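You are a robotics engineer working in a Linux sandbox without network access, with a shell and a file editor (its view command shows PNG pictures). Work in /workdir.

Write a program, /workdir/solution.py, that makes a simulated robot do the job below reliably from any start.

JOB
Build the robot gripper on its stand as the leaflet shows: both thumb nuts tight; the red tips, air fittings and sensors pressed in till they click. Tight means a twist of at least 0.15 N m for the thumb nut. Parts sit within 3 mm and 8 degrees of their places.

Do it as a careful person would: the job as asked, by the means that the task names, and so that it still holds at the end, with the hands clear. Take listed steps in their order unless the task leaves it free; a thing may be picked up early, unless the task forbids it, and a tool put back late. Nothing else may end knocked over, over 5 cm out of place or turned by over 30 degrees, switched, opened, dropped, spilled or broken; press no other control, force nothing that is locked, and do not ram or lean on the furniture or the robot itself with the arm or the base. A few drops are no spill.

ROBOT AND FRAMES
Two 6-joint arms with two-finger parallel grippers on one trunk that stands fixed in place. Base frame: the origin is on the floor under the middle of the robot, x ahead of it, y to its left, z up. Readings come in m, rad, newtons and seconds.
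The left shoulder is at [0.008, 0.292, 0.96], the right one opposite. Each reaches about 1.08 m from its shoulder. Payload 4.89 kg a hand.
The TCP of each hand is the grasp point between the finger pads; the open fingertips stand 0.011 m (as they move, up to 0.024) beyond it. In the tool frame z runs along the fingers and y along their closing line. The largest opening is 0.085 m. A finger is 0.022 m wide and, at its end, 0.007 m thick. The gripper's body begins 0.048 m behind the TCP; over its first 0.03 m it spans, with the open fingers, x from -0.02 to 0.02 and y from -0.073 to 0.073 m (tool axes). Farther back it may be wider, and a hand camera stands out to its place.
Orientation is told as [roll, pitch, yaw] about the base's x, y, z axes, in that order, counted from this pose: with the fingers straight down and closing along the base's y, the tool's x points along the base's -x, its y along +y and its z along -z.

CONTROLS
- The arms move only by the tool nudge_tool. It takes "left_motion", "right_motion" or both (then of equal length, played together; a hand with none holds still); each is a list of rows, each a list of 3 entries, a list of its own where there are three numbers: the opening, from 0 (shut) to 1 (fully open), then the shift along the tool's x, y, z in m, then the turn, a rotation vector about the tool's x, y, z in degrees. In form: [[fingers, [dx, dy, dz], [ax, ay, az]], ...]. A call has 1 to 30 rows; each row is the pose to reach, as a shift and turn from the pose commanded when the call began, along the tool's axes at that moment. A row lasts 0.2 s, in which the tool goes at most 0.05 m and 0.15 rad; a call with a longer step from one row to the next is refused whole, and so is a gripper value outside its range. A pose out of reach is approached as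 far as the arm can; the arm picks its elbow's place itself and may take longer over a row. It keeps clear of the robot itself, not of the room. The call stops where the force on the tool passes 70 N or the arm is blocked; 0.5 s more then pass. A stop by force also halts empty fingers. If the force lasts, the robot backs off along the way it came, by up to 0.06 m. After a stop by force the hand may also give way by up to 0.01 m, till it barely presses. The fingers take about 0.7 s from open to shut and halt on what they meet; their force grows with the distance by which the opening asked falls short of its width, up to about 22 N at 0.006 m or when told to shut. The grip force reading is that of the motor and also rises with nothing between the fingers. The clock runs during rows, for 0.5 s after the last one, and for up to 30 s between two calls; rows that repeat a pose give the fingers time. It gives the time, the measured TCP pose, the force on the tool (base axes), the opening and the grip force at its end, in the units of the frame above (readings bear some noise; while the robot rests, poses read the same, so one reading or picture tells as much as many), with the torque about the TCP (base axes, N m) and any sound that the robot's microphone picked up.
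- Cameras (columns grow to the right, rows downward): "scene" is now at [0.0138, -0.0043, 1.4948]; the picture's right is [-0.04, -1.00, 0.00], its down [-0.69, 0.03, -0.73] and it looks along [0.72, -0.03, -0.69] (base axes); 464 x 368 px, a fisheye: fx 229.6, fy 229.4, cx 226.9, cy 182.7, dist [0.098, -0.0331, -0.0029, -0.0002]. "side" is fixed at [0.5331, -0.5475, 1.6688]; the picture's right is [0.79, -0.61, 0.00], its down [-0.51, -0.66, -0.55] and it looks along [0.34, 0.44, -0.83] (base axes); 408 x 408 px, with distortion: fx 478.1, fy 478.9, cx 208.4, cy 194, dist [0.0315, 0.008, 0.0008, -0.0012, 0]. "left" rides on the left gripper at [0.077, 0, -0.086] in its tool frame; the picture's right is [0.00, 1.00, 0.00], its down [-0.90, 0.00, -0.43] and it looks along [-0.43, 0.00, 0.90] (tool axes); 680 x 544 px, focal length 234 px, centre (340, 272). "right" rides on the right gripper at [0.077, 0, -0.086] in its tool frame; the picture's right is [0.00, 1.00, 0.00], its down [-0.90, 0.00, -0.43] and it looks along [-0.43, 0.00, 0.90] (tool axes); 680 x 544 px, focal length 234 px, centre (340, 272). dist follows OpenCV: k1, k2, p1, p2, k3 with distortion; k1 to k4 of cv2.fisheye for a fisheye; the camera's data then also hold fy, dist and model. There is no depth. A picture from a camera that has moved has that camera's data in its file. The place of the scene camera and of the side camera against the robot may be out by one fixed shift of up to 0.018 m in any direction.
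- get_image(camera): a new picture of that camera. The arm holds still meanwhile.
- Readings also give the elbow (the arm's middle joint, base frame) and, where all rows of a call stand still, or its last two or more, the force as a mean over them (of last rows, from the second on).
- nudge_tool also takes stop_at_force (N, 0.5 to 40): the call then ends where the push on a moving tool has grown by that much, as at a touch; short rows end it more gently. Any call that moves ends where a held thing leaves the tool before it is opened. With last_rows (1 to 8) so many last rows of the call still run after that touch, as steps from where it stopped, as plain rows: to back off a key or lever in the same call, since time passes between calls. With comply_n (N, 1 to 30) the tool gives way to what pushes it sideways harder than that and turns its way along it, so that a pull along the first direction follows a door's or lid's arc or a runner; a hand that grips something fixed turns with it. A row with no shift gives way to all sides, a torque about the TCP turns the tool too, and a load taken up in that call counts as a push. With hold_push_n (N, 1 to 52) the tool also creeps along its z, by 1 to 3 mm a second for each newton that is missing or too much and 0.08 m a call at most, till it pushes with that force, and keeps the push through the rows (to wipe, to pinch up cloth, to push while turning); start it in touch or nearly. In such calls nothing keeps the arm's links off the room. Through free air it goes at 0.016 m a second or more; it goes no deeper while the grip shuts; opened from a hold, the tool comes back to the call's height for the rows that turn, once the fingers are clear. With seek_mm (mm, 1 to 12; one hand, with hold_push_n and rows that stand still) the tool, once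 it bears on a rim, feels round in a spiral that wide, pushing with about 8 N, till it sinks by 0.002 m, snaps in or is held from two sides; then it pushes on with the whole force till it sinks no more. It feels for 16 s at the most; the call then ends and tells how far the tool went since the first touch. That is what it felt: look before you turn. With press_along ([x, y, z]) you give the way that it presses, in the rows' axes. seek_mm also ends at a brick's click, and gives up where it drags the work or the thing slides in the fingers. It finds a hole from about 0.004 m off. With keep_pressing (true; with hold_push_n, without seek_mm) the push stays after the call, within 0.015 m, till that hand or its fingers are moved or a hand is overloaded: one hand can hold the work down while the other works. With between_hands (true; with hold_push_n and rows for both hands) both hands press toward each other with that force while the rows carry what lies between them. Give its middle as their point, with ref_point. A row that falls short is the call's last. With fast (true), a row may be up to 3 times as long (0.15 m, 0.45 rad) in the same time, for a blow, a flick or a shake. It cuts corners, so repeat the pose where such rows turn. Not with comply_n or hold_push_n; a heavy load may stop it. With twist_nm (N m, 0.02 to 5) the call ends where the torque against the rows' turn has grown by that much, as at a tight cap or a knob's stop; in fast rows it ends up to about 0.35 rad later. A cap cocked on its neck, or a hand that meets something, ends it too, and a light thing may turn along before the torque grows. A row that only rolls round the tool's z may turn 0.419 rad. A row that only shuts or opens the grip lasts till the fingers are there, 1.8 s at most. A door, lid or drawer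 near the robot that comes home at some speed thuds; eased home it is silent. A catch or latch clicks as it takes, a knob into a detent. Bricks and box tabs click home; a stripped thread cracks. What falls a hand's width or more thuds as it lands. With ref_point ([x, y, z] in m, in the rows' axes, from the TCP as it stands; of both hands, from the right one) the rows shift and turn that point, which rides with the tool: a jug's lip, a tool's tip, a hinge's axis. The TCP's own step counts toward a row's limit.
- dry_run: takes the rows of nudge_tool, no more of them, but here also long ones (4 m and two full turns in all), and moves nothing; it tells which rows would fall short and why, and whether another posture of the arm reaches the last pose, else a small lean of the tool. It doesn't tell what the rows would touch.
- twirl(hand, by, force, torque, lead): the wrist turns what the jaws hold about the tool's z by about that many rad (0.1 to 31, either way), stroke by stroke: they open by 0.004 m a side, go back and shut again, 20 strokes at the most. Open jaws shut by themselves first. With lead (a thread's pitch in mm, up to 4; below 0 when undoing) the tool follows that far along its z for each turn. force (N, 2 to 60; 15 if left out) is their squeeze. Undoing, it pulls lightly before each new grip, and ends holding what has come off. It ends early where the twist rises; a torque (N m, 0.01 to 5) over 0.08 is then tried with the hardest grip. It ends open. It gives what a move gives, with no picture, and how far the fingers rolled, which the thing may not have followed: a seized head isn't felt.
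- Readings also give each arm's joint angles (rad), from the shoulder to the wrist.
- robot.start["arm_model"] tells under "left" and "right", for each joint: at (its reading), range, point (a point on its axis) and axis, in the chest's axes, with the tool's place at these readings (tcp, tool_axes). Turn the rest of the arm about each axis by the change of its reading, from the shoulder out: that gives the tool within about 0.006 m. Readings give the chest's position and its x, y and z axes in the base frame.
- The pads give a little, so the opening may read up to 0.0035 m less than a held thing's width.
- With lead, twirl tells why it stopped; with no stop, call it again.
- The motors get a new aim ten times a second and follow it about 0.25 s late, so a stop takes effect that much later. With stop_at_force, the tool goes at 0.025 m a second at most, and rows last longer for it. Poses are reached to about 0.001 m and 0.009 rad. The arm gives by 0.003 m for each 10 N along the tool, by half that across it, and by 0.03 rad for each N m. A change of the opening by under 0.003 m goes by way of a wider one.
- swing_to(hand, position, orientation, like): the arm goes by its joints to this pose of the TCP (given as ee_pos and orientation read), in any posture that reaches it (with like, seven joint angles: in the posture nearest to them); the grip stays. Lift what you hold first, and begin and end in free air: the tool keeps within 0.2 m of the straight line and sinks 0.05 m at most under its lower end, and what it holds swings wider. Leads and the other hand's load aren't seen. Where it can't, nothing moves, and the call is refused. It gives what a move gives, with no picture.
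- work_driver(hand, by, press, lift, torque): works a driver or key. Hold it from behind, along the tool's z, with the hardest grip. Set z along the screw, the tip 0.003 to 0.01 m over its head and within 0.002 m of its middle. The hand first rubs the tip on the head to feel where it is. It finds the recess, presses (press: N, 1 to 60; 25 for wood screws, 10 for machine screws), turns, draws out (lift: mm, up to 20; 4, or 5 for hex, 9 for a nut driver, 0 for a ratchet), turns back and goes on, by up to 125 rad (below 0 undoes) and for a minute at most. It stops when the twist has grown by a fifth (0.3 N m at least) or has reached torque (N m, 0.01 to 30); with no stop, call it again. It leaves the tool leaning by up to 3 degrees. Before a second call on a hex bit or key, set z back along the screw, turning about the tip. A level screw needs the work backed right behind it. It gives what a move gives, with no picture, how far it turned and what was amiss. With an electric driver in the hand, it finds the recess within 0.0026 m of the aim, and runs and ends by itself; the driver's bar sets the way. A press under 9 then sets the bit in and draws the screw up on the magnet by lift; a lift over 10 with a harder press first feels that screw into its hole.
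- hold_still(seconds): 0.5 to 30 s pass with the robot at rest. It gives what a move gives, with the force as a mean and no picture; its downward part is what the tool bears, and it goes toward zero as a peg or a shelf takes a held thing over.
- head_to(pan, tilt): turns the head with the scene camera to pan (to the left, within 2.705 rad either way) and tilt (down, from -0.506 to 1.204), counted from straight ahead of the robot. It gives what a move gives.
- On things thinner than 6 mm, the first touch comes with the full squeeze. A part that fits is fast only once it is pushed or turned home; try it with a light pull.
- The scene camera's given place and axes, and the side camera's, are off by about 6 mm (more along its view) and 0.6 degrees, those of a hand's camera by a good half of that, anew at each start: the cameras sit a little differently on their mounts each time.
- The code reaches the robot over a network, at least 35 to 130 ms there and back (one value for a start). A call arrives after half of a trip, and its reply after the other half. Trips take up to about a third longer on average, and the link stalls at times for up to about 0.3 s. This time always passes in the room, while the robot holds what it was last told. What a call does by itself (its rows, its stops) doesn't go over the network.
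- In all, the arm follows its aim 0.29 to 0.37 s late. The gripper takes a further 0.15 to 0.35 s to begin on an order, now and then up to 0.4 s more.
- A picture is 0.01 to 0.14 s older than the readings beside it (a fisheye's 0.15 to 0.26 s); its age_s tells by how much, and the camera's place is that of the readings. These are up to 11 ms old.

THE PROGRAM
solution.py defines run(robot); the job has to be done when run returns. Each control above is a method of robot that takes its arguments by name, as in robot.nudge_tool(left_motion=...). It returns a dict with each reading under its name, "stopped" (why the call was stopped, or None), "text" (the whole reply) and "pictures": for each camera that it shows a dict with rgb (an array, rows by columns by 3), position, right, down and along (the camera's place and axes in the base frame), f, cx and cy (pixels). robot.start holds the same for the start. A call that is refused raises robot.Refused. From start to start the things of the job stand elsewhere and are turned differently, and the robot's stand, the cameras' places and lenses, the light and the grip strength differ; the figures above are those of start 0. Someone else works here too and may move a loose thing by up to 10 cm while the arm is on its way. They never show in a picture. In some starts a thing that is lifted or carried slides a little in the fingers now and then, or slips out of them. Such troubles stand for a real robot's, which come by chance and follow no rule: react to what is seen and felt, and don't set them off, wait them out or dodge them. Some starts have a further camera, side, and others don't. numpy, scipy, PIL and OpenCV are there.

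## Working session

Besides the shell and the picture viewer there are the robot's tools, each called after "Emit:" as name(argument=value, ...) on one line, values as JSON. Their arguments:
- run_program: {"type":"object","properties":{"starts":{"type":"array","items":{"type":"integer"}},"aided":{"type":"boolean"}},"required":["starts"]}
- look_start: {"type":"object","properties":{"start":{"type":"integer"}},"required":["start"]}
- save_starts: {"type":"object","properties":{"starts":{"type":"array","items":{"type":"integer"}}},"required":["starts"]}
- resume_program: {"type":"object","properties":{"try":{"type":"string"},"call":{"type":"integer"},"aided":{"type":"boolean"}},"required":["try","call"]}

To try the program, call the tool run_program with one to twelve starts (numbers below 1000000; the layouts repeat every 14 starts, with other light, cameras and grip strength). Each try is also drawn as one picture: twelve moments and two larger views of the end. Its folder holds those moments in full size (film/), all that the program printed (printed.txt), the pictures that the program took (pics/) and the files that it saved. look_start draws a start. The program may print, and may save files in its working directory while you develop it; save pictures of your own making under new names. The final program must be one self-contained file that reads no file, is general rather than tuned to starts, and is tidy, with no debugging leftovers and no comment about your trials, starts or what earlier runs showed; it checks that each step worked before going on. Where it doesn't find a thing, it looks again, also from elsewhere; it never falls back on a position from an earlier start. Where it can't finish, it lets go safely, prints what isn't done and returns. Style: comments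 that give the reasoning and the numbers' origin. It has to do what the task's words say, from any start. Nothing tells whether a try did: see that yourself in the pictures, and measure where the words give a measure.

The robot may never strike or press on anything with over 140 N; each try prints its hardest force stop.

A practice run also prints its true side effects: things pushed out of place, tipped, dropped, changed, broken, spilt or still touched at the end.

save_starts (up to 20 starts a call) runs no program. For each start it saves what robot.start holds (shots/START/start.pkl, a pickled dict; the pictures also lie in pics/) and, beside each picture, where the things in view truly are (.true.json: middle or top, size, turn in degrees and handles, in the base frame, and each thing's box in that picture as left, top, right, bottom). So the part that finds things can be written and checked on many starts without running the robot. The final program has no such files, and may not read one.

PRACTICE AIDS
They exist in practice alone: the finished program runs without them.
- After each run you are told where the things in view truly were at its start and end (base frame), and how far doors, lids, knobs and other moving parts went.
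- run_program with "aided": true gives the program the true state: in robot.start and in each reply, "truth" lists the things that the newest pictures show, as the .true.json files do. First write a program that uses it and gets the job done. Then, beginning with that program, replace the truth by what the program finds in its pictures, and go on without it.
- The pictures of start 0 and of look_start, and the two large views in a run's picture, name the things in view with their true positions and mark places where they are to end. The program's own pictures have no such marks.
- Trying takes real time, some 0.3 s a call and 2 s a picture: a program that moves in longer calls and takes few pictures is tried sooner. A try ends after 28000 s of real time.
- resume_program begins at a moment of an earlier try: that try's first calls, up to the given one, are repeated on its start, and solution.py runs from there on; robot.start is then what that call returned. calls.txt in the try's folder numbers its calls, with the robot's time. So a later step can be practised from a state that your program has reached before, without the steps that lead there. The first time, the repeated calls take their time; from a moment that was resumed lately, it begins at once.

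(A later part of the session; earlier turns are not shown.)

```bash
cd /workdir && cat src/p4_*.py
```

```text
# ---------------------------------------------------------------- the arms

# Links from robot.start["arm_model"]: upper arm, forearm, the wrist's offset toward the robot's
# middle, the step between its last two joints, and from there to the TCP.
UPPER, FORE, OFFSET, STEP, TO_TCP = 0.425, 0.392, 0.134, 0.1, 0.242
ROLL_LIMIT = 2.9        # the last joint ends at 3.05 rad
FULL = 0.085            # the widest opening
ROW_SHIFT, ROW_TURN = 0.045, 0.133  # a little under what a row may do


def tip_depth(width):
    """How far the fingertips stand beyond the TCP: 11 mm open, 24 mm shut. They swing on 57 mm links."""
    return math.sqrt(57.15 ** 2 - (37.06 - (FULL - width) / MM / 2) ** 2) * MM - 32.8 * MM


@functools.lru_cache(maxsize=64)
def gripper_balls(width):
    """Balls (x, y, z, radius; tool frame) that cover the gripper at this opening, and its camera."""
    half, tip = width / MM / 2, tip_depth(width) / MM
    # Cuts through a finger: distance from its tip, half its breadth, its inner and outer face.
    cuts = np.array([(0, 11, half, half + 7.5), (6, 11, half, half + 14), (33, 11, half, half + 17),
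                     (37, 19.5, half, half + 20), (51, 19.5, half * 0.7, half + 32),
                     (63, 20, 0, min(half + 44, 75)), (tip + 78, 20, 0, 62 + half * 0.3)])
    balls = []
    for back in (0, 3, 6, 11, 16, 21, 27, 33, 37, 44, 51, 57, 63, 72, 82, 92):
        breadth, inner, outer = (np.interp(back, cuts[:, 0], c) for c in cuts.T[1:])
        rim = [(x, y) for x in np.linspace(-breadth, breadth, 5) for y in (inner, outer)]
        rim += [(x, y) for x in (-breadth, breadth) for y in spaced(inner, outer, 12)]
        balls += [(x, y * side, tip - back, 0) for x, y in rim for side in (-1, 1)]
    balls += [(0, 0, z, 44) for z in (-112, -150, -195, -242, -268)]
    balls += [(82, y, -98, 29) for y in (-8, 8)] + [(55, 0, -112, 24)]
    return np.array(balls) * MM


def gap(balls, solids):
    """The smallest distance between balls and solids, as far as it is under 0.1 m."""
    low, high = balls[:, :3].min(0), balls[:, :3].max(0)
    near = depth_in(solids, (low + high)[None] / 2)[0] < norm(high - low) / 2 + balls[:, 3].max() + 0.1
    return min(0.1, (depth_in(solids[near], balls[:, :3]) - balls[:, 3:]).min()) if near.any() else 0.1


def balls_at(T, balls):
    return np.c_[apply(T, balls[:, :3]), balls[:, 3]]


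class Hand:
    """One arm: what it can reach, where it is, and its moves."""

    def __init__(self, robot, side):
        self.robot, self.side = robot, side
        self.outward = 1 if side == "left" else -1
        self.shoulder = np.add(robot.start["chest position"], robot.start["arm_model"][side]["point"][0])
        self.lens = Lens(robot.start["pictures"][side])
        self.load = self.hold = None    # the part in the fingers, and its pose in the tool's frame
        self.read(robot.start)
        self.resync(self.pose, 0.3 * MM, 0.05 * DEG)
        self.opening = self.width

    def read(self, reply):
        turn = Rotation.from_euler("xyz", reply[self.side + "_orientation"]).as_matrix()
        self.pose = frame(turn @ DOWN, reply[self.side + "_ee_pos"])
        self.width = reply[self.side + "_width"]
        self.force, self.torque = (np.array(reply[f"{self.side}_wrist_{name}"]) for name in ("force", "torque"))
        self.reply = reply
        if self.load:
            self.load.pose = self.pose @ self.hold

    def balls(self):
        """Balls that cover the gripper and its load."""
        if self.load:
            return np.vstack([gripper_balls(self.width), balls_at(self.hold, self.load.kind.balls)])
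        return gripper_balls(self.opening)

    def finger_solids(self):
        """The two fingers, which hide a part of what they hold."""
        half, tip, fingers = self.width / MM / 2 + 0.3, tip_depth(self.width) / MM, Shape()
        for a in (-1, 1):
            fingers.prism(rect(-12, 12, *sorted((a * half, a * (half + 16)))), tip - 70, tip + 0.5)
        return fingers.solids_at(self.pose)

    # -- kinematics

    def posture(self, T):
        """For a pose of the TCP, or a stack of them: the arm's length to spare, its heading, its
        last joint's angle, and the way to the second wrist joint in the arm's plane."""
        x, y, z, p = np.moveaxis(T[..., :3, :], -1, 0)
        wrist = p - TO_TCP * z - self.shoulder
        heading = np.arctan2(wrist[..., 1], wrist[..., 0]) \
            + self.outward * np.arcsin(OFFSET / np.maximum(OFFSET, norm(wrist[..., :2], axis=-1)))
        across = np.stack([-np.sin(heading), np.cos(heading), 0 * heading], -1)
        step = unit(np.cross(z, across))
        span = wrist - STEP * step + self.outward * OFFSET * across
        return UPPER + FORE - norm(span, axis=-1), heading, np.arctan2((step * y).sum(-1), -(step * x).sum(-1)), span

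    def slack(self, T):
        """Reach to spare at a pose; below 0 where the arm can't take it or would be folded tight."""
        spare, _, roll, _ = self.posture(T)
        return np.where((np.abs(roll) < ROLL_LIMIT) & (spare < 0.53), spare, -1.0)

    def link_balls(self, T):
        spare, heading, _, span = self.posture(T)
        out = self.outward * np.array([-math.sin(heading), math.cos(heading), 0])
        length, along = min(norm(span), UPPER + FORE), unit(span)
        x = (length ** 2 + UPPER ** 2 - FORE ** 2) / (2 * length)
        lift = unit(UP - along[2] * along)
        elbow = self.shoulder + x * along + math.sqrt(max(0, UPPER ** 2 - x ** 2)) * lift
        first = self.shoulder + span
        second, third = first - OFFSET * out, T[:3, 3] - TO_TCP * T[:3, 2]
        joints = [first + 0.025 * out, (first + second) / 2, second, (second + third) / 2]
        return np.array([[*p, 0.048] for p in joints + list(spaced(elbow, first, 0.06))] + [[*elbow, 0.07]])

    def clearance(self, T, solids, balls):
        return min(gap(balls_at(T, balls), solids), gap(self.link_balls(T), solids))

    def line(self, A, B, stride=ROW_SHIFT, angle=ROW_TURN):
        """Poses from A to B in such steps, turning the way round that the last joint allows."""
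        (yaw_a, lean_a), (yaw_b, lean_b) = yaw_and_lean(A), yaw_and_lean(B)
        (_, head_a, roll_a, _), (_, head_b, roll_b, _) = self.posture(A), self.posture(B)
        about = head_b - head_a - (roll_b - roll_a)
        turn = about + wrap(yaw_b - yaw_a - about)
        shift = B[:3, 3] - A[:3, 3]
        rows = max(1, math.ceil(max(norm(shift) / stride, math.hypot(turn, norm(lean_b - lean_a)) / angle)))
        return [frame(tool_axes(yaw_a + k * turn, lean_a + k * (lean_b - lean_a)), A[:3, 3] + k * shift)
                for k in np.arange(1, rows + 1) / rows]

    # -- moves

    def resync(self, aim, shift, turn):
        """Starts anew to reckon the commanded pose, from which rows count, and how unsure it is."""
        self.aim, self.doubt = aim, np.diag([shift ** 2] * 3 + [turn ** 2] * 3)

    def track(self, end, slow):
        """A Kalman filter for the commanded pose. The arm rests about 0.6 mm beside it after a slow
        move and 1.4 mm after a quick one; its error of angle changes only in long moves."""
        step, drift = inv(self.aim) @ end, inv(end) @ self.pose
        R, way = step[:3, :3].T, norm(step[:3, 3]) + 0.2 * norm(unspin(step))
        A = np.block([[R, -R @ np.cross(np.eye(3), step[:3, 3])], [0 * R, R]])
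        P = A @ self.doubt @ A.T + np.diag([0.25 * MM] * 3 + [0.01 * DEG] * 3) ** 2
        noise = np.diag([(0.6 if slow or way < 0.015 else 1.4) * MM] * 3 + [(0.25 if way > 0.1 else 1) * DEG] * 3) ** 2
        gain = P @ inv(P + noise)
        self.aim, self.doubt = end @ twist(gain @ np.r_[drift[:3, 3], unspin(drift)]), P - gain @ P

    def play(self, poses, **options):
        """One call of nudge_tool through these poses. Returns why it was stopped, or None."""
        steps = [inv(self.aim) @ T for T in poses]
        rows = [[min(1.0, self.opening / FULL), T[:3, 3].tolist(), np.degrees(unspin(T)).tolist()] for T in steps]
        self.read(self.robot.nudge_tool(**{self.side + "_motion": rows}, **options))
        stopped, end = self.reply["stopped"], poses[-1]
        (distance, angle), turning = apart(end, self.pose), apart(end, self.aim)[1] > DEG
        moving = any(sum(apart(T, self.aim)) > 1e-6 for T in poses)
        if "now the measured" in (stopped or "") or (stopped and turning) or angle > 2.5 * DEG:
            self.resync(self.pose, MM, 0.2 * DEG)
        elif "hold_push_n" in options:      # it leaves the commanded pose about 0.55 mm deeper for each newton
            self.resync(frame(end[:3, :3], self.pose[:3, 3] - max(0, self.force[2]) * 0.55 * MM * UP), 2 * MM, 0.15 * DEG)
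        elif stopped or (moving and distance > 8 * MM):
            self.resync(frame(end[:3, :3], self.pose[:3, 3]), 1.5 * MM, 0.15 * DEG)
        elif moving:
            self.track(end, "stop_at_force" in options)
        LOG.setdefault('moves', []).append((self.side, end, self.pose, stopped, list(options), len(poses), apart(inv(steps[-1]), np.eye(4)), self.force, self.reply['text'], LOG['calls']))
        if self.load and ("left the tool" in (stopped or "") or self.width < self.opening + 1.5 * MM):
            name, self.load = self.load.kind.name, None
            raise Trouble(f"the {name} slipped out of the fingers")
        return stopped

    def follow(self, poses):
        """Goes through poses in free air, in calls of at most 20 rows (under half a turn)."""
        while poses:
            part = poses[:math.ceil(len(poses) / math.ceil(len(poses) / 20))]
            distance, angle = apart(self.aim, part[0])
            if distance > 0.049 or angle > 0.148:
                part = self.line(self.aim, part[0])[:20]
            else:
                poses = poses[len(part):]
            stopped = self.play(part)
            if stopped or apart(self.pose, part[-1])[0] > 0.015:
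                raise Trouble(f"the {self.side} arm {stopped or 'fell short of its aim'}")

    def go(self, T):
        self.follow(self.line(self.aim, T))

    def rise(self, height, way=UP):
        """Straight away from where the hand is, as far as it can."""
        self.play(self.line(self.aim, shifted(self.pose, height * way)))

    def ease(self, T, row, force):
        """Straight to T in rows of this length, but only till a touch. Returns whether there was one."""
        poses = self.line(self.aim, T, row, ROW_TURN * row / ROW_SHIFT)
        return any(self.play(poses[i:i + 30], stop_at_force=force) for i in range(0, len(poses), 30))

    def home_in(self, T):
        """Takes out what the arm missed of T; short slow moves end nearer to their aim."""
        for _ in range(3):
            if apart(self.pose, T)[0] < 0.9 * MM or self.play([T, T], stop_at_force=6):
                break

    def push(self, force, distance, direction, **options):
        """Presses on for as long as this distance takes at 16 mm a second, and a second more."""
        rows = int(np.clip(distance / (3 * MM), 0, 25)) + 5
        self.play([self.aim] * rows, hold_push_n=force, press_along=(direction @ self.aim[:3, :3]).tolist(), **options)

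    def set_opening(self, opening):
        self.opening = opening
        self.play([self.aim])

    def twirl(self, **options):
        """One call of twirl, which ends with open fingers. Returns why it was stopped, or None."""
        self.load = None
        self.read(self.robot.twirl(hand=self.side, **options))
        self.resync(self.pose, 2 * MM, 0.4 * DEG)
        self.opening = self.width
        return self.reply["stopped"]

    def view(self):
        return View(self.lens, self.pose, self.robot.get_image(camera=self.side)["pictures"][self.side]["rgb"])
```

```bash
cd /workdir && cat src/p5_*.py
```

```text
# ---------------------------------------------------------------- the workplace

MARGIN = 0.02           # kept from everything on the way, since fast rows cut corners
SLACK = 0.006           # of the arm's length is never used: near a straight elbow it moves badly


class Cell:
    """What is known of the workplace, and how the hands get about and look round in it."""

    def __init__(self, robot):
        self.robot = robot
        self.hands = [Hand(robot, "right"), Hand(robot, "left")]
        self.stand = self.leaflet = self.riser = None       # their poses
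        self.things = []        # loose and mounted parts
        self.lost = {}          # where a missing part of each kind was last known to be
        self.failed_picks = []  # tool poses not to be tried again,
        self.ghosts = []        # and places where a part seemed to be but wasn't
        self.surveyed = False

    def solids(self, hand=None, but=None):
        """Everything there is to run into or to hide a thing, for one hand."""
        pieces = [ROOM.solids_at(self.stand), STAND.solids_at(self.stand), LEAFLET.solids_at(self.leaflet)]
        pieces += [t.solids() for t in self.things if t is not but and all(t is not h.load for h in self.hands)]
        if self.riser is not None:
            pieces.append(RISER.solids_at(self.riser))
        if hand:
            pieces += [IDLE_HAND.solids_at(self.home(h)) for h in self.hands if h is not hand]
            if not self.surveyed:
                pieces.append(UNSEEN.solids_at(self.stand))
                if self.lost:       # a fallen part may lie on top of what is built
                    pieces += [t.kind.shape.solids_at(raised(t.pose, 0.03)) for t in self.things if t.mounted]
                    pieces.append(STAND.solids_at(raised(self.stand, 0.03)))
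        return np.concatenate(pieces)

    def blinds(self):
        """The big things that hide parts of the table."""
        return np.concatenate([STAND.solids_at(self.stand), LEAFLET.solids_at(self.leaflet)])

    def outward(self, hand, point):
        return unit(point[:2] - hand.shoulder[:2])

    def route(self, hand, goal):
        """Up, across and down to goal: the lowest way that is clear, straight or else by a point in
        front of the stand, which leads round the leaflet. Only going up from the start or down to
        the goal may the hand be as near to things as it is there. Across, an empty hand stays over
        the tallest part everywhere, since someone may have moved one."""
        known, balls = self.solids(hand), hand.balls()
        first, last = ((known, min(MARGIN, hand.clearance(T, known, balls)) - 2 * MM) for T in (hand.aim, goal))
        across = np.concatenate([known, UNSEEN.solids_at(self.stand)]), MARGIN - 2 * MM

        def clear(A, B, rule):
            solids, needed = rule
            poses = np.array(hand.line(A, B, 0.018, 0.055) + [A])
            return hand.slack(poses).min() > 0 and all(hand.clearance(T, solids, balls) >= needed for T in poses)

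        def at_height(T, z):
            T = raised(T, max(0, z - T[2, 3]))
            for _ in range(20):
                if hand.posture(T)[0] >= SLACK - MM:
                    break
                T = shifted(T, np.r_[-0.004 * self.outward(hand, T[:3, 3]), 0])
            return T

        low = min(hand.aim[2, 3], goal[2, 3])
        halfway = hand.line(hand.aim, goal)
        halfway = halfway[len(halfway) // 2][:3, :3]
        detours = [[frame(halfway, apply(self.stand, np.array([x, y, 0])))]
                   for x, y in ((0, -0.15), (0.3, -0.05), (-0.3, -0.05), (0.15, -0.3), (-0.15, -0.3))]
        vias = [(0.03, [])] + [(0.12, via) for via in detours]
        if hand.load:       # it is best turned while it is still low: till 13 cm before the goal
            back = (hand.aim - goal)[:3, 3] * [1, 1, 0]
            vias.append((0, [raised(shifted(goal, back * min(1, 0.13 / (norm(back) + MM))), low - goal[2, 3])]))
        ways = [(h + extra, h, via) for h in np.arange(0, 0.31, 0.02) for extra, via in vias]
        for _, height, via in sorted(ways, key=lambda w: w[0]):
            corners = [hand.aim] + [at_height(T, low + height) for T in [hand.aim] + via + [goal]] + [goal]
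            legs = list(zip(corners, corners[1:], [first] + [across] * (len(via) + 1) + [last]))
            if all(clear(*leg) for leg in legs[1:] + legs[:1]):
                lines = [hand.line(A, B, ROW_SHIFT / 2 if hand.load else ROW_SHIFT) for A, B, _ in legs if sum(apart(A, B)) > 1e-6]
                # Each corner is given twice, so that the lagging arm gets there before it goes on.
                poses = [T for line in lines for T in line + line[-1:]] or [goal]
                return self.sag(hand, poses, low) if hand.load else poses
        raise NoWay(f"no clear way for the {hand.side} hand")

    def sag(self, hand, poses, low):
        """The way of a load, let down toward the height low as far as it stays clear. Should the load
        slip, it then falls only a little, and onto the flat table: the climb ends before the
        stand, whose edges would throw it far."""
        solids, balls, over_stand, needed = self.solids(hand), hand.balls(), OVER_STAND.solids_at(self.stand), []
        for T in poses:
            if gap(balls_at(T @ hand.hold, hand.load.kind.balls), over_stand) > 0.01:
                for lower in (raised(T, z - T[2, 3]) for z in np.arange(low, T[2, 3], 0.01)[::-1]):
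                    if hand.slack(lower) <= 0 or hand.clearance(lower, solids, balls) < MARGIN:
                        break
                    T = lower
            needed.append(T[2, 3])
        way, rows = [hand.aim] * 2, np.arange(len(poses))
        for row, T in zip(rows, poses):
            # It is up one row early, and climbs 4 cm a row.
            T = raised(T, min(0, (needed - 0.04 * np.maximum(0, np.abs(rows - row) - 1)).max() - T[2, 3]))
            if any(sum(apart(T, before)) > 1e-6 for before in way[-2:]):
                way.append(T)
        return way[2:] or poses[-1:]

    def travel(self, hand, goal):
        """Takes a hand to goal; the other one first gets out of the way."""
        for other in self.hands:
            if other is not hand:
                self.park(other)
        hand.follow(self.route(hand, goal))

    def home(self, hand):
        """Where a hand waits: high up before its own shoulder, away from the table's middle and the wall."""
        poses = [frame(DOWN, hand.shoulder + [0.4, aside * hand.outward, 0.14]) for aside in (0.03, -0.05, -0.13)]
        room = ROOM.solids_at(self.stand)
        return next((T for T in poses if gap(hand.link_balls(T), room) > 2 * MARGIN), poses[-1])

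    def park(self, hand):
        if apart(hand.aim, self.home(hand))[0] > 0.02:
            hand.follow(self.route(hand, self.home(hand)))

    # -- looking

    def camera_at(self, hand, eye, yaw, lean):
        """The tool's pose that has its camera at eye; lean counts away from the shoulder."""
        R = tool_axes(yaw, lean * self.outward(hand, eye))
        return frame(R, eye - R @ CAMERA[:3, 3])

    def find_stand(self):
        """Looks ahead from where the hands are, since nothing is known of the room yet. Only if
        that fails do they turn to the sides."""
        for heading in (0.0, 0.5, -0.5):
            views, fits = [], []
            for hand in self.hands:
                yaw = heading - 0.4 * hand.outward
                hand.opening = FULL
                hand.go(frame(tool_axes(yaw, 0.5 * np.array([math.cos(yaw), math.sin(yaw)])),
                              np.r_[hand.aim[:2, 3], max(hand.aim[2, 3], 1.13)]))
                views.append(hand.view())
            for guess in itertools.chain(*map(stand_guesses, views)):
                for hand in self.hands:
                    hand.lens.fix = np.zeros(7)
                x, found = fit_stand(guess, views, [6, 4, 3, 2, 2])
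                fits.append((found, x, [hand.lens.fix for hand in self.hands]))
            found, x, fixes = max(fits, key=lambda f: f[0])
            if found > 0.52:     # the stand shows 0.6 to 0.8 of its edges, other things under 0.5
                self.stand = flat(*x)
                for hand, fix in zip(self.hands, fixes):
                    hand.lens.fix = fix
                self.leaflet = place_leaflet(views, self.stand @ flat(0, 124 * MM, 0))
                return views
        raise Trouble("the stand was not found")

    def calibrate(self, hand):
        """Pictures of the stand from near and far with the hand turned all ways: only so does the
        stand's place come apart from the errors of the camera's mount."""
        solids, balls, views = self.solids(hand), gripper_balls(FULL), []
        target = apply(self.stand, np.array([0, 0, 0.03]))
        heading = hand.posture(frame(DOWN, target))[1]
        for turn, distance in ((2.6, 0.2), (1.5, 0.28), (0.5, 0.2), (-0.5, 0.28), (-1.5, 0.2), (-2.6, 0.28)):
            for lean, back, slant in itertools.product(np.arange(0, 50, 8) * DEG, (0, 0.025), (-0.3, -0.5, 0)):
                yaw, away = heading + turn, self.outward(hand, target)
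                eye = target - (distance + back) * tool_axes(yaw, lean * away) @ unit(np.array([slant, 0, 1]))
                goal = self.camera_at(hand, eye, yaw, lean)
                if hand.slack(goal) > 2 * SLACK and hand.clearance(goal, solids, balls) > MARGIN:
                    self.travel(hand, goal)
                    views.append(hand.view())
                    break
        return views

    def look_at(self, hand, points, count, height, earlier=()):
        """Takes count pictures from about height over the table, each time from the pose that adds
        most to what is seen of points: a near view counts more, one from a used direction less."""
        solids, balls, blinds = self.solids(hand), gripper_balls(FULL), self.solids()[2:]

        def rays(eye):
            return unit(eye - points), ~hidden(blinds, points, eye) * np.exp(-(norm(eye - points, axis=1) / height / 1.6) ** 2)

        def still_wanted(direction, taken):
            return np.prod([1 - np.minimum(1, 1.5 * worth) * (0.5 + 0.5 * np.exp(((direction * d).sum(1) - 1) / 0.06))
                            for d, worth in taken], axis=0)

        def seen_from(sight):
            direction, worth = rays(sight.eye())
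            return direction, worth * sight.shows(sight.project(points))

        options, taken, views = [], [seen_from(v) for v in earlier], []
        low, high = points.min(0) - 0.09, points.max(0) + 0.09
        for x, y in itertools.product(spaced(low[0], high[0], 0.07), spaced(low[1], high[1], 0.07)):
            eye = np.array([x, y, self.stand[2, 3] + height])
            if self.lost and norm(eye[:2] - self.stand[:2, 3]) < 0.12:
                eye[2] += 0.07
            direction, worth = rays(eye)
            for yaw, lean in itertools.product(np.arange(0, 360, 45) * DEG, (0, 0.35, 0.7)):
                sight = Sight(hand.lens, self.camera_at(hand, eye, yaw, lean))
                if hand.slack(sight.tool) > 2 * SLACK:
                    options.append((sight.tool, direction, worth * sight.shows(sight.project(points))))
        while options and len(views) < count:
            gains = [(worth * still_wanted(direction, taken)).sum() / (1 + 0.1 * apart(T, hand.aim)[1])
                     for T, direction, worth in options]
            options = [options[i] for i in np.argsort(gains)]
            while options and hand.clearance(options[-1][0], solids, balls) < MARGIN:
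                options.pop()
            if options:
                with contextlib.suppress(NoWay):
                    hand.opening = FULL
                    self.travel(hand, options.pop()[0])
                    views.append(hand.view())
                    taken.append(seen_from(views[-1]))
        return views

    def table_points(self, step):
        """A grid of points over the table."""
        x, y = np.meshgrid(np.arange(-0.422, 0.423, step), np.arange(-0.256, 0.32, step))
        return apply(self.stand, np.dstack([x, y, 0 * x]))

    def open_points(self, step):
        """Those on which a part can lie, as a list."""
        P = self.table_points(step).reshape(-1, 3) + 5 * MM * UP
        return P[depth_in(self.blinds(), P).min(1) > 0]

    def ground(self, step):
        """The grid over the table, lifted onto all that stands on it but the leaflet."""
        return onto(np.delete(self.solids()[2:], len(STAND.planes), 0), self.table_points(step))

    def sights(self, step):
        """Points just over all the places where a part can come to lie."""
        P = self.ground(step).reshape(-1, 3) + 5 * MM * UP
        return P[depth_in(LEAFLET.solids_at(self.leaflet), P)[:, 0] > 0]

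    def nearer_hand(self, point):
        return min(self.hands, key=lambda h: norm(point[:2] - h.shoulder[:2]))

    def loose(self, kind):
        return [t for t in self.things if t.kind is kind and not t.mounted]

    def lose(self, thing, near):
        self.things.remove(thing)
        self.lost[thing.kind] = near

    def missing(self):
        return [k for k in KINDS + [STRIP] for _ in range(k.count - sum(t.kind is k for t in self.things))]

    def read_table(self, views, near=None):
        """Adds the missing parts that these pictures show, on the whole table or round one point.
        Known ones are first looked for in their places, and count as missing if they have gone."""
        table, blinds, grid = self.open_points(0.02) - 5 * MM * UP, self.blinds(), self.table_points(2 * MM)
        for view in views:
            view.read_colours(table[~hidden(blinds, table, view.eye()) & (norm(table - view.eye(), axis=1) < 0.45)])
        if near is not None:
            inside = norm((grid - near)[..., :2], axis=2) < 0.2
            grid = grid[inside.any(1)][:, inside.any(0)]
        for thing in [t for t in self.things if t.sure and not t.mounted and (near is None or norm((t.middle() - near)[:2]) < 0.13)]:
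            cover = self.solids(but=thing)[2:]
            showing = best_views(views, thing.middle() * [1, 1, 0] + TABLE_Z * UP, cover, 4)
            if len(showing) > 1 and thing.confirm(showing, cover) < 0.45:
                self.lose(thing, thing.middle())
        self.things += detect(views, grid, LEAFLET.solids_at(self.leaflet), self.solids()[2:], self.missing())
        for cover in self.loose(COVER):
            if self.riser is None and cover.pose[2, 3] > TABLE_Z + RISE / 2:
                self.riser = raised(cover.pose, -RISE)

    def rummage(self, kind, views):
        """Adds a missing part that lies askew or on top of something, if the pictures show one."""
        grid, ground, cover = self.table_points(2 * MM), self.ground(2 * MM), self.solids()[2:]
        known = [(STAND, self.stand), (LEAFLET, self.leaflet)] + [(t.kind.shape, t.pose) for t in self.things]
        known += [(RISER, self.riser)] * (self.riser is not None)
        fields = {view: strange_edges(view, kind, known, cover) for view in views}
        likely = (occupancy(views, grid + 6 * MM * UP, LEAFLET.solids_at(self.leaflet))[0] > 0.3) | (ground - grid).any(2)
        found = []
        for row, column in itertools.product(range(0, grid.shape[0], 72), range(0, grid.shape[1], 72)):
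            tile = np.s_[row:row + 72:2, column:column + 72]        # 14 cm square
            spots = ground[tile][likely[tile]]
            near = best_views(views, spots.mean(0), cover, 6) if len(spots) > 15 else []
            if len(near) > 2:
                found += hunt(kind, near, [fields[view] for view in near], ground, spots, cover)
        for worth, thing in sorted(found, key=lambda f: -f[0]):
            # A part is worth 1 to 1.6, the best of the rest about 0.9.
            if worth > 0.92 and not thing.overlaps(cover) and all(norm(thing.middle() - p) > 0.012 for p in self.ghosts):
                note("rummage", worth, thing.match, thing.middle() / MM, thing.pose[2, :3])
                return self.things.append(thing)

    def look_round(self, near):
        """Reads the table round a point anew; the stand, if it is near, takes more pictures."""
        self.surveyed = False
        points = self.sights(0.02)
        points = points[np.argsort(norm((points - near)[:, :2], axis=1))[:150]]     # within 14 cm
        views = self.look_at(self.nearer_hand(near), points, 4 if norm((near - self.stand[:3, 3])[:2]) > 0.2 else 6, 0.2)
        self.read_table(views, near)
        return views

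    def search(self, kind, views=None):
        """Looks for a missing part: where it was lost, then over each half of the table, then from lower."""
        if views is None:
            views = self.look_round(self.lost[kind]) if kind in self.lost else []
        self.surveyed = False
        for height in (0.24, 0.19):
            if kind in self.missing():
                points = self.sights(0.03)
                for hand in sorted(self.hands, key=lambda h: -apart(h.aim, self.home(h))[0]):
                    views = views + self.look_at(hand, points[[self.nearer_hand(p) is hand for p in points]], 7, height, views)
                self.read_table(views)
            if kind in self.missing():
                self.rummage(kind, views)
        self.surveyed = True

    def survey(self):
        """Finds the stand, calibrates both cameras on it, and finds the parts."""
        first, views = self.find_stand(), []
        for hand in self.hands:
            own = self.calibrate(hand)
            x, _ = fit_stand(np.r_[self.stand[:3, 3], unspin(self.stand)[2]],
                             own + [v for v in first if v.lens is hand.lens], [16, 12, 8, 6, 4, 3, 2, 2])
            self.stand, points = flat(*x), self.open_points(0.04)
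            views += own
            views += self.look_at(hand, points[[self.nearer_hand(p) is hand for p in points]], 5, 0.24, views)
        x, found = fit_stand(x, views, [3, 2, 2])
        if found < 0.5:
            raise Trouble("the cameras could not be calibrated on the stand")
        self.stand = flat(*x)
        self.leaflet = place_leaflet(first + views[::4], self.stand @ flat(0, 124 * MM, 0))
        self.read_table(views)
        for kind in KINDS:
            if kind in self.missing():
                self.search(kind)
        self.surveyed = True
```

```bash
cd /workdir && cat src/p6_*.py src/p7_*.py
```

```text
# ---------------------------------------------------------------- choosing grips

HOVER = 0.055           # from this far over its grip a hand looks at a part
STEEPEST = 61 * DEG     # leaning more, the gripper's body would meet the table


class Grip:
    """One way to hold a kind of part: the TCP's pose in the part's frame."""

    def __init__(self, pose, width, cost, family):
        self.pose, self.width, self.cost, self.family = pose, width, cost, family
        self.corners = apply(pose, np.array([[x, 0, tip_depth(width)] for x in (-11 * MM, 11 * MM)]))


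@functools.lru_cache(maxsize=None)
def grips_of(kind, spare):
    """Grips from all round each pair of faces. The more of the faces the pads (22 x 36 mm, less
    a rim) cover, and the nearer to their middle line, the less a grip costs: a patch 12 mm across
    keeps a part from swivelling, one under 3.5 mm is not used."""
    grips = []
    for index, (width, heights, breadth, own, extra) in enumerate([*kind.faces, *(kind.spare if spare else ())]):
        patch = np.array([(x, 0, z) for x in spaced(-breadth / 2, breadth / 2, 2) for z in spaced(*heights, 0.5)])
        centre, height = patch.mean(0), np.ptp(heights)
        asides = (0, -4, 4, -7.5, 7.5) if breadth < 40 else (0, -12, 12, -24, 24)
        angles = [0] if kind.ways == 0 and own[2, 2] < 0.5 else np.r_[-180:179:15 if spare else 7.5, -3, 3] * DEG
        for angle, aside in itertools.product(angles, asides):
            R = spin([0, math.pi + angle, 0])
            side, forward = R[:, 0], R[:, 2]
            depths = np.arange(-9, np.ptp(patch @ forward) / 2 + 3, 1.4 if spare else 0.7)
            behind = depths[:, None] - (patch - centre) @ forward
            shares = ((behind > 0.3) & (behind < 34) & (np.abs((patch - centre) @ side - aside) < 10)).mean(1)
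            for depth, share in zip(depths, shares):
                held = max(share * height, math.sqrt(share * height * breadth))
                if held > 3.5:
                    pose = own @ frame(R, (centre + depth * forward + aside * side) * MM - tip_depth(width * MM) * forward)
                    cost = 1.5 * max(0, 1 - held / min(12, height)) ** 2 + 0.3 * (1 - share) ** 2 + 0.03 * abs(aside)
                    grips.append(Grip(pose, width * MM, cost + extra - 0.002 * depth, (index, angle, aside)))
    if kind.ways == 1:      # no turn of the part stands in for half a turn of the hand
        grips += [Grip(g.pose @ flat(0, 0, 0, math.pi), g.width, g.cost, g.family + (1,)) for g in grips]
    return sorted(grips, key=lambda g: g.cost)


# How a hand stands to take or leave a part: the tool's pose, its opening and its way out.
Stance = collections.namedtuple("Stance", "cost tool opening way")


class Carry:
    """One planned pick and place. It is final if it ends in the part's place in the gripper, and
    doubtful if the part must be looked at afterwards to know how it lies."""

    def __init__(self, thing, cost, hand, grip, pick, place, final, doubtful):
        self.thing, self.hand, self.grip, self.pick, self.place = thing, hand, grip, pick, place
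        self.cost, self.final, self.doubtful = cost + pick.cost + place.cost, final, doubtful
        self.start, self.end = pick.tool @ inv(grip.pose), place.tool @ inv(grip.pose)      # the part's poses


class Planner:
    """Plans how one part gets from where it lies to its place; coming are parts not yet mounted
    that are to count as if they were. From an awkward place a part is taken by any faces, with the
    jaws aslant if need be, and drawn out along the fingers."""

    def __init__(self, cell, thing, coming=(), awkward=False):
        self.cell, self.thing, self.kind, self.awkward = cell, thing, thing.kind, awkward
        self.solids = {hand: np.concatenate([cell.solids(hand, thing)] + [t.solids() for t in coming]) for hand in cell.hands}
        self.picks = {}     # the stances found so far at the start

    def stance(self, hand, grip, poses, rise, spares):
        """The best Stance for this grip on the part at any of poses, with room to rise from there.
        The opening is wider than the part by one of spares."""
        tools, best, solids = poses @ grip.pose, None, self.solids[hand]
        costs = np.arccos(np.minimum(1, -tools[:, 2, 2])) ** 2 + 3 * np.abs(tools[:, 2, 1])
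        for failed in self.cell.failed_picks:
            costs += (norm(tools[:, :3, 3] - failed[:3, 3], axis=1) < 8 * MM) & (tools[:, :3, 1] @ failed[:3, 1] > 0.9)
        ways = -tools[:, :3, 2] if self.awkward else np.tile(UP, (len(tools), 1))
        risen = tools.copy()
        risen[:, :3, 3] += rise * ways
        slack = np.minimum(hand.slack(tools), hand.slack(risen))
        costs += np.where(slack > SLACK, 25 * np.maximum(0, 0.025 - slack) + 0.02 * np.abs(hand.posture(tools)[2]), np.inf)
        for i in np.argsort(costs):
            if costs[i] >= (best.cost if best else np.inf):
                break
            for spare in spares:
                opening = min(FULL, grip.width + spare)
                balls = np.vstack([balls_at(shifted(tools[i], out * ways[i]), gripper_balls(opening))
                                   for out in ((0, rise / 3, rise) if self.awkward else (0,))])
                room = gap(balls, solids[1:])       # all but the table
                total = costs[i] + 150 * max(0, 4 * MM - room) + 40 * (spares[0] - spare)
                if room > MM and balls[:, 2].min() > self.cell.stand[2, 3] and (not best or total < best.cost) \
                        and gap(hand.link_balls(tools[i]), solids) > 0.01:
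                    best = Stance(total, tools[i], opening, ways[i])
                if room > 4 * MM or room < (spares[-1] - spare) / 2:
                    break
        return best

    def carry(self, start, ends, rise=None, steepest=STEEPEST):
        """The best Carry from the pose start to one of ends, or None. With a rise, the end is the
        part's place in the gripper, and it is lowered so far into it."""
        kind, final, turns = self.kind, rise is not None, self.kind.turns()
        starts, ends = start @ turns, np.concatenate([T @ turns[turns[:, 2, 2] > 0] for T in ends])
        floor, slant = self.cell.stand[2, 3] + 1.4 * MM, 0.7 if self.awkward else 0.14
        options, taken = [], {}
        for grip in grips_of(kind, self.awkward):
            # Of grips that differ only in depth, those 2.5 mm apart are enough.
            twins = taken.setdefault(grip.family, [])
            if final and (grip.corners[:, 2].min() < kind.free or grip.cost > 3) \
                    or any(math.dist(grip.pose[:3, 3], p) < 2.5 * MM for p in twins):
                continue
            leans, usable = [], []
            for poses, limit in ((starts, STEEPEST), (ends, steepest)):
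                upright = -poses[:, 2, :3] @ grip.pose[:3, 2]
                lowest = (poses[:, 2, :3] @ grip.corners.T).min(1) + poses[:, 2, 3]
                fits = (upright > math.cos(limit)) & (lowest > floor) & (np.abs(poses[:, 2, :3] @ grip.pose[:3, 1]) < slant)
                if not fits.any():
                    break
                leans.append(math.acos(min(1, upright[fits].max())))
                usable.append(fits)
            else:
                twins.append(grip.pose[:3, 3])
                cost = grip.cost + 2 * leans[1] * final
                options.append((cost + leans[0] ** 2 + leans[1] ** 2, cost, grip, *usable))
        best, doubtful = None, self.awkward or not (kind.reversible or self.thing.upright())
        wide = (22 * MM,) * self.awkward + (14 * MM, 9 * MM, 5 * MM)
        narrow = wide if self.awkward else (7 * MM, 4 * MM)
        for least, cost, grip, at_start, at_end in sorted(options, key=lambda o: o[0]):
            if best and best.cost <= least:
                break
            if gap(balls_at(grip.pose, gripper_balls(grip.width + 1.5 * MM)), kind.shape.planes) < 0:
                continue
            for hand in self.cell.hands:
                key = hand, grip, start.tobytes()
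                if key not in self.picks:
                    self.picks[key] = self.stance(hand, grip, starts[at_start], HOVER, wide)
                pick = self.picks[key]
                place = pick and self.stance(hand, grip, ends[at_end], rise if final else HOVER, narrow)
                if place and (not best or cost + pick.cost + place.cost < best.cost):
                    best = Carry(self.thing, cost, hand, grip, pick, place, final, doubtful)
        return best

    def spots(self):
        """Up to five roomy places on the table that the hands reach well, some way apart."""
        points = self.cell.open_points(0.02)
        solids = self.cell.solids(but=self.thing)[1:]
        edge = -np.max(points @ ROOM.solids_at(self.cell.stand)[0, :, :3].T - ROOM.solids_at(self.cell.stand)[0, :, 3], 1,
                       where=np.abs(ROOM.planes[0, :, 2]) < 0.5, initial=-1)
        room = np.minimum(depth_in(solids, points).min(1), edge - 0.02) - self.kind.size / 2
        reach = np.array([norm(p[:2] - self.cell.nearer_hand(p).shoulder[:2]) for p in points])
        worth = np.minimum(room, 0.045) - np.maximum(0, reach - 0.8) - 0.03 * norm(points - self.thing.middle(), axis=1)
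        worth[room < 0.015] = -1
        spots = []
        while worth.max() > -0.1 and len(spots) < 5:
            spots.append(points[worth.argmax()] - 5 * MM * UP)
            worth[norm(points - spots[-1], axis=1) < 0.09] = -1
        return spots

    def ferries(self, start, rests, yaws=range(0, 360, 30)):
        """Carries from the pose start to the best spots of the table, to lie there in one of these ways."""
        for spot in self.spots:
            carry = self.carry(start, [flat(*spot, yaw * DEG) @ T for T in rests
                                       for yaw in (yaws if self.kind.ways or abs(T[2, 2]) < 0.98 else [0])])
            if carry:
                yield carry

    def next_carry(self, goal, rise, steepest):
        """Straight to goal if a good grip serves both ends. Else by way of the table, where the
        part is stood upright to be gripped anew."""
        best = self.carry(self.thing.pose, [goal], rise, steepest)
        if not best or best.cost > 1.6:
            for first in self.ferries(self.thing.pose, self.kind.rests[:1]):
                second = self.carry(first.end, [goal], rise, steepest)
                if second and (not best or 0.6 + 0.3 * first.cost + second.cost < best.cost):
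                    return first
        return best

    def righting(self, start):
        """A carry after which the part lies upright, or more nearly so. Where the hand can't turn it
        all the way, it is set on an edge and falls the rest."""
        better = [T for T in self.kind.rests if T[2, 2] > self.kind.uprightness(start) + 0.15]
        for rests in filter(None, (better[:1], better[1:])):
            for ends in (rests, [T for rest in rests for T in self.kind.tilts(rest)]):
                carry = next(self.ferries(start, ends, range(0, 360, 60)), None) if ends else None
                if carry and carry.cost < 5:
                    return carry

    def into_the_open(self):
        """A carry to a free spot that rights the part, or else leaves it so that the next one can."""
        carry, others = self.righting(self.thing.pose), []
        for yaw in range(0, 360, 90):
            if carry:
                break
            others += itertools.islice(self.ferries(self.thing.pose, self.kind.rests, (yaw - 20, yaw + 20)), 1)
            if others and (self.kind.uprightness(others[-1].end) > 0.98 or self.righting(others[-1].end)):
                carry = others[-1]
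        return carry or min(others, key=lambda c: c.cost, default=None)
# ---------------------------------------------------------------- the job

class Step:
    """One part of the leaflet. place is its pose on the stand, or on the part of the step onto;
    rise how far over that it first meets a pin or a rim (mm); steepest how far the tool may lean."""

    def __init__(self, kind, x, y, z, yaw, rise, onto=None, steepest=35):
        self.kind, self.place, self.onto = kind, flat(x * MM, y * MM, z * MM, yaw * DEG), onto
        self.rise, self.steepest = rise * MM, steepest * DEG
        self.clicks = kind in (TIP, SENSOR, FITTING)
        self.thing = None       # the part, once it is mounted
        self.pressed = 0        # how often it was found in its place after a mishap

    def goal(self, stand):
        if not self.onto:
            return stand @ self.place
        return (self.onto.thing.pose if self.onto.thing else self.onto.goal(stand)) @ self.place


def leaflet_steps():
    """The leaflet's steps 2 to 12 in their order (step 1 is the bare stand). Heights add up from the
    block's top, 30 mm over the table; the studs end at 103.5 mm."""
    sides = (1, -1)
    racks = [Step(RACK, 0, 15.05 * a, 62, 90 - 90 * a, 12) for a in sides]
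    fingers = [Step(FINGER, 19.1, -6.4, 20.5, 0, 13.5, rack) for rack in racks]
    return [*(Step(DOWEL, 22 * a, 0, 14, 0, 16) for a in sides),
            Step(ADAPTER, 0, 0, 30, 0, 73.5), Step(HOUSING, 0, 0, 44, 0, 59.5),
            Step(PINION, 0, 0, 62, 0, 18), *racks, Step(COVER, 0, 0, 74, 0, 29.5),
            *(Step(COLLAR, 47 * a, 0, 82, 0, 21.5) for a in sides),
            *(Step(NUT, 47 * a, 0, 91, 0, 12.5, steepest=4) for a in sides), *fingers,
            *(Step(TIP, 0, -8.8, 44, 0, 16, finger) for finger in fingers),
            *(Step(FITTING, 74.7 * a, -13.9 * a, 48, 0, 14) for a in sides),
            *(Step(SENSOR, 74.7 * a, 13.9 * a, 44, 0, 18) for a in sides)]
```

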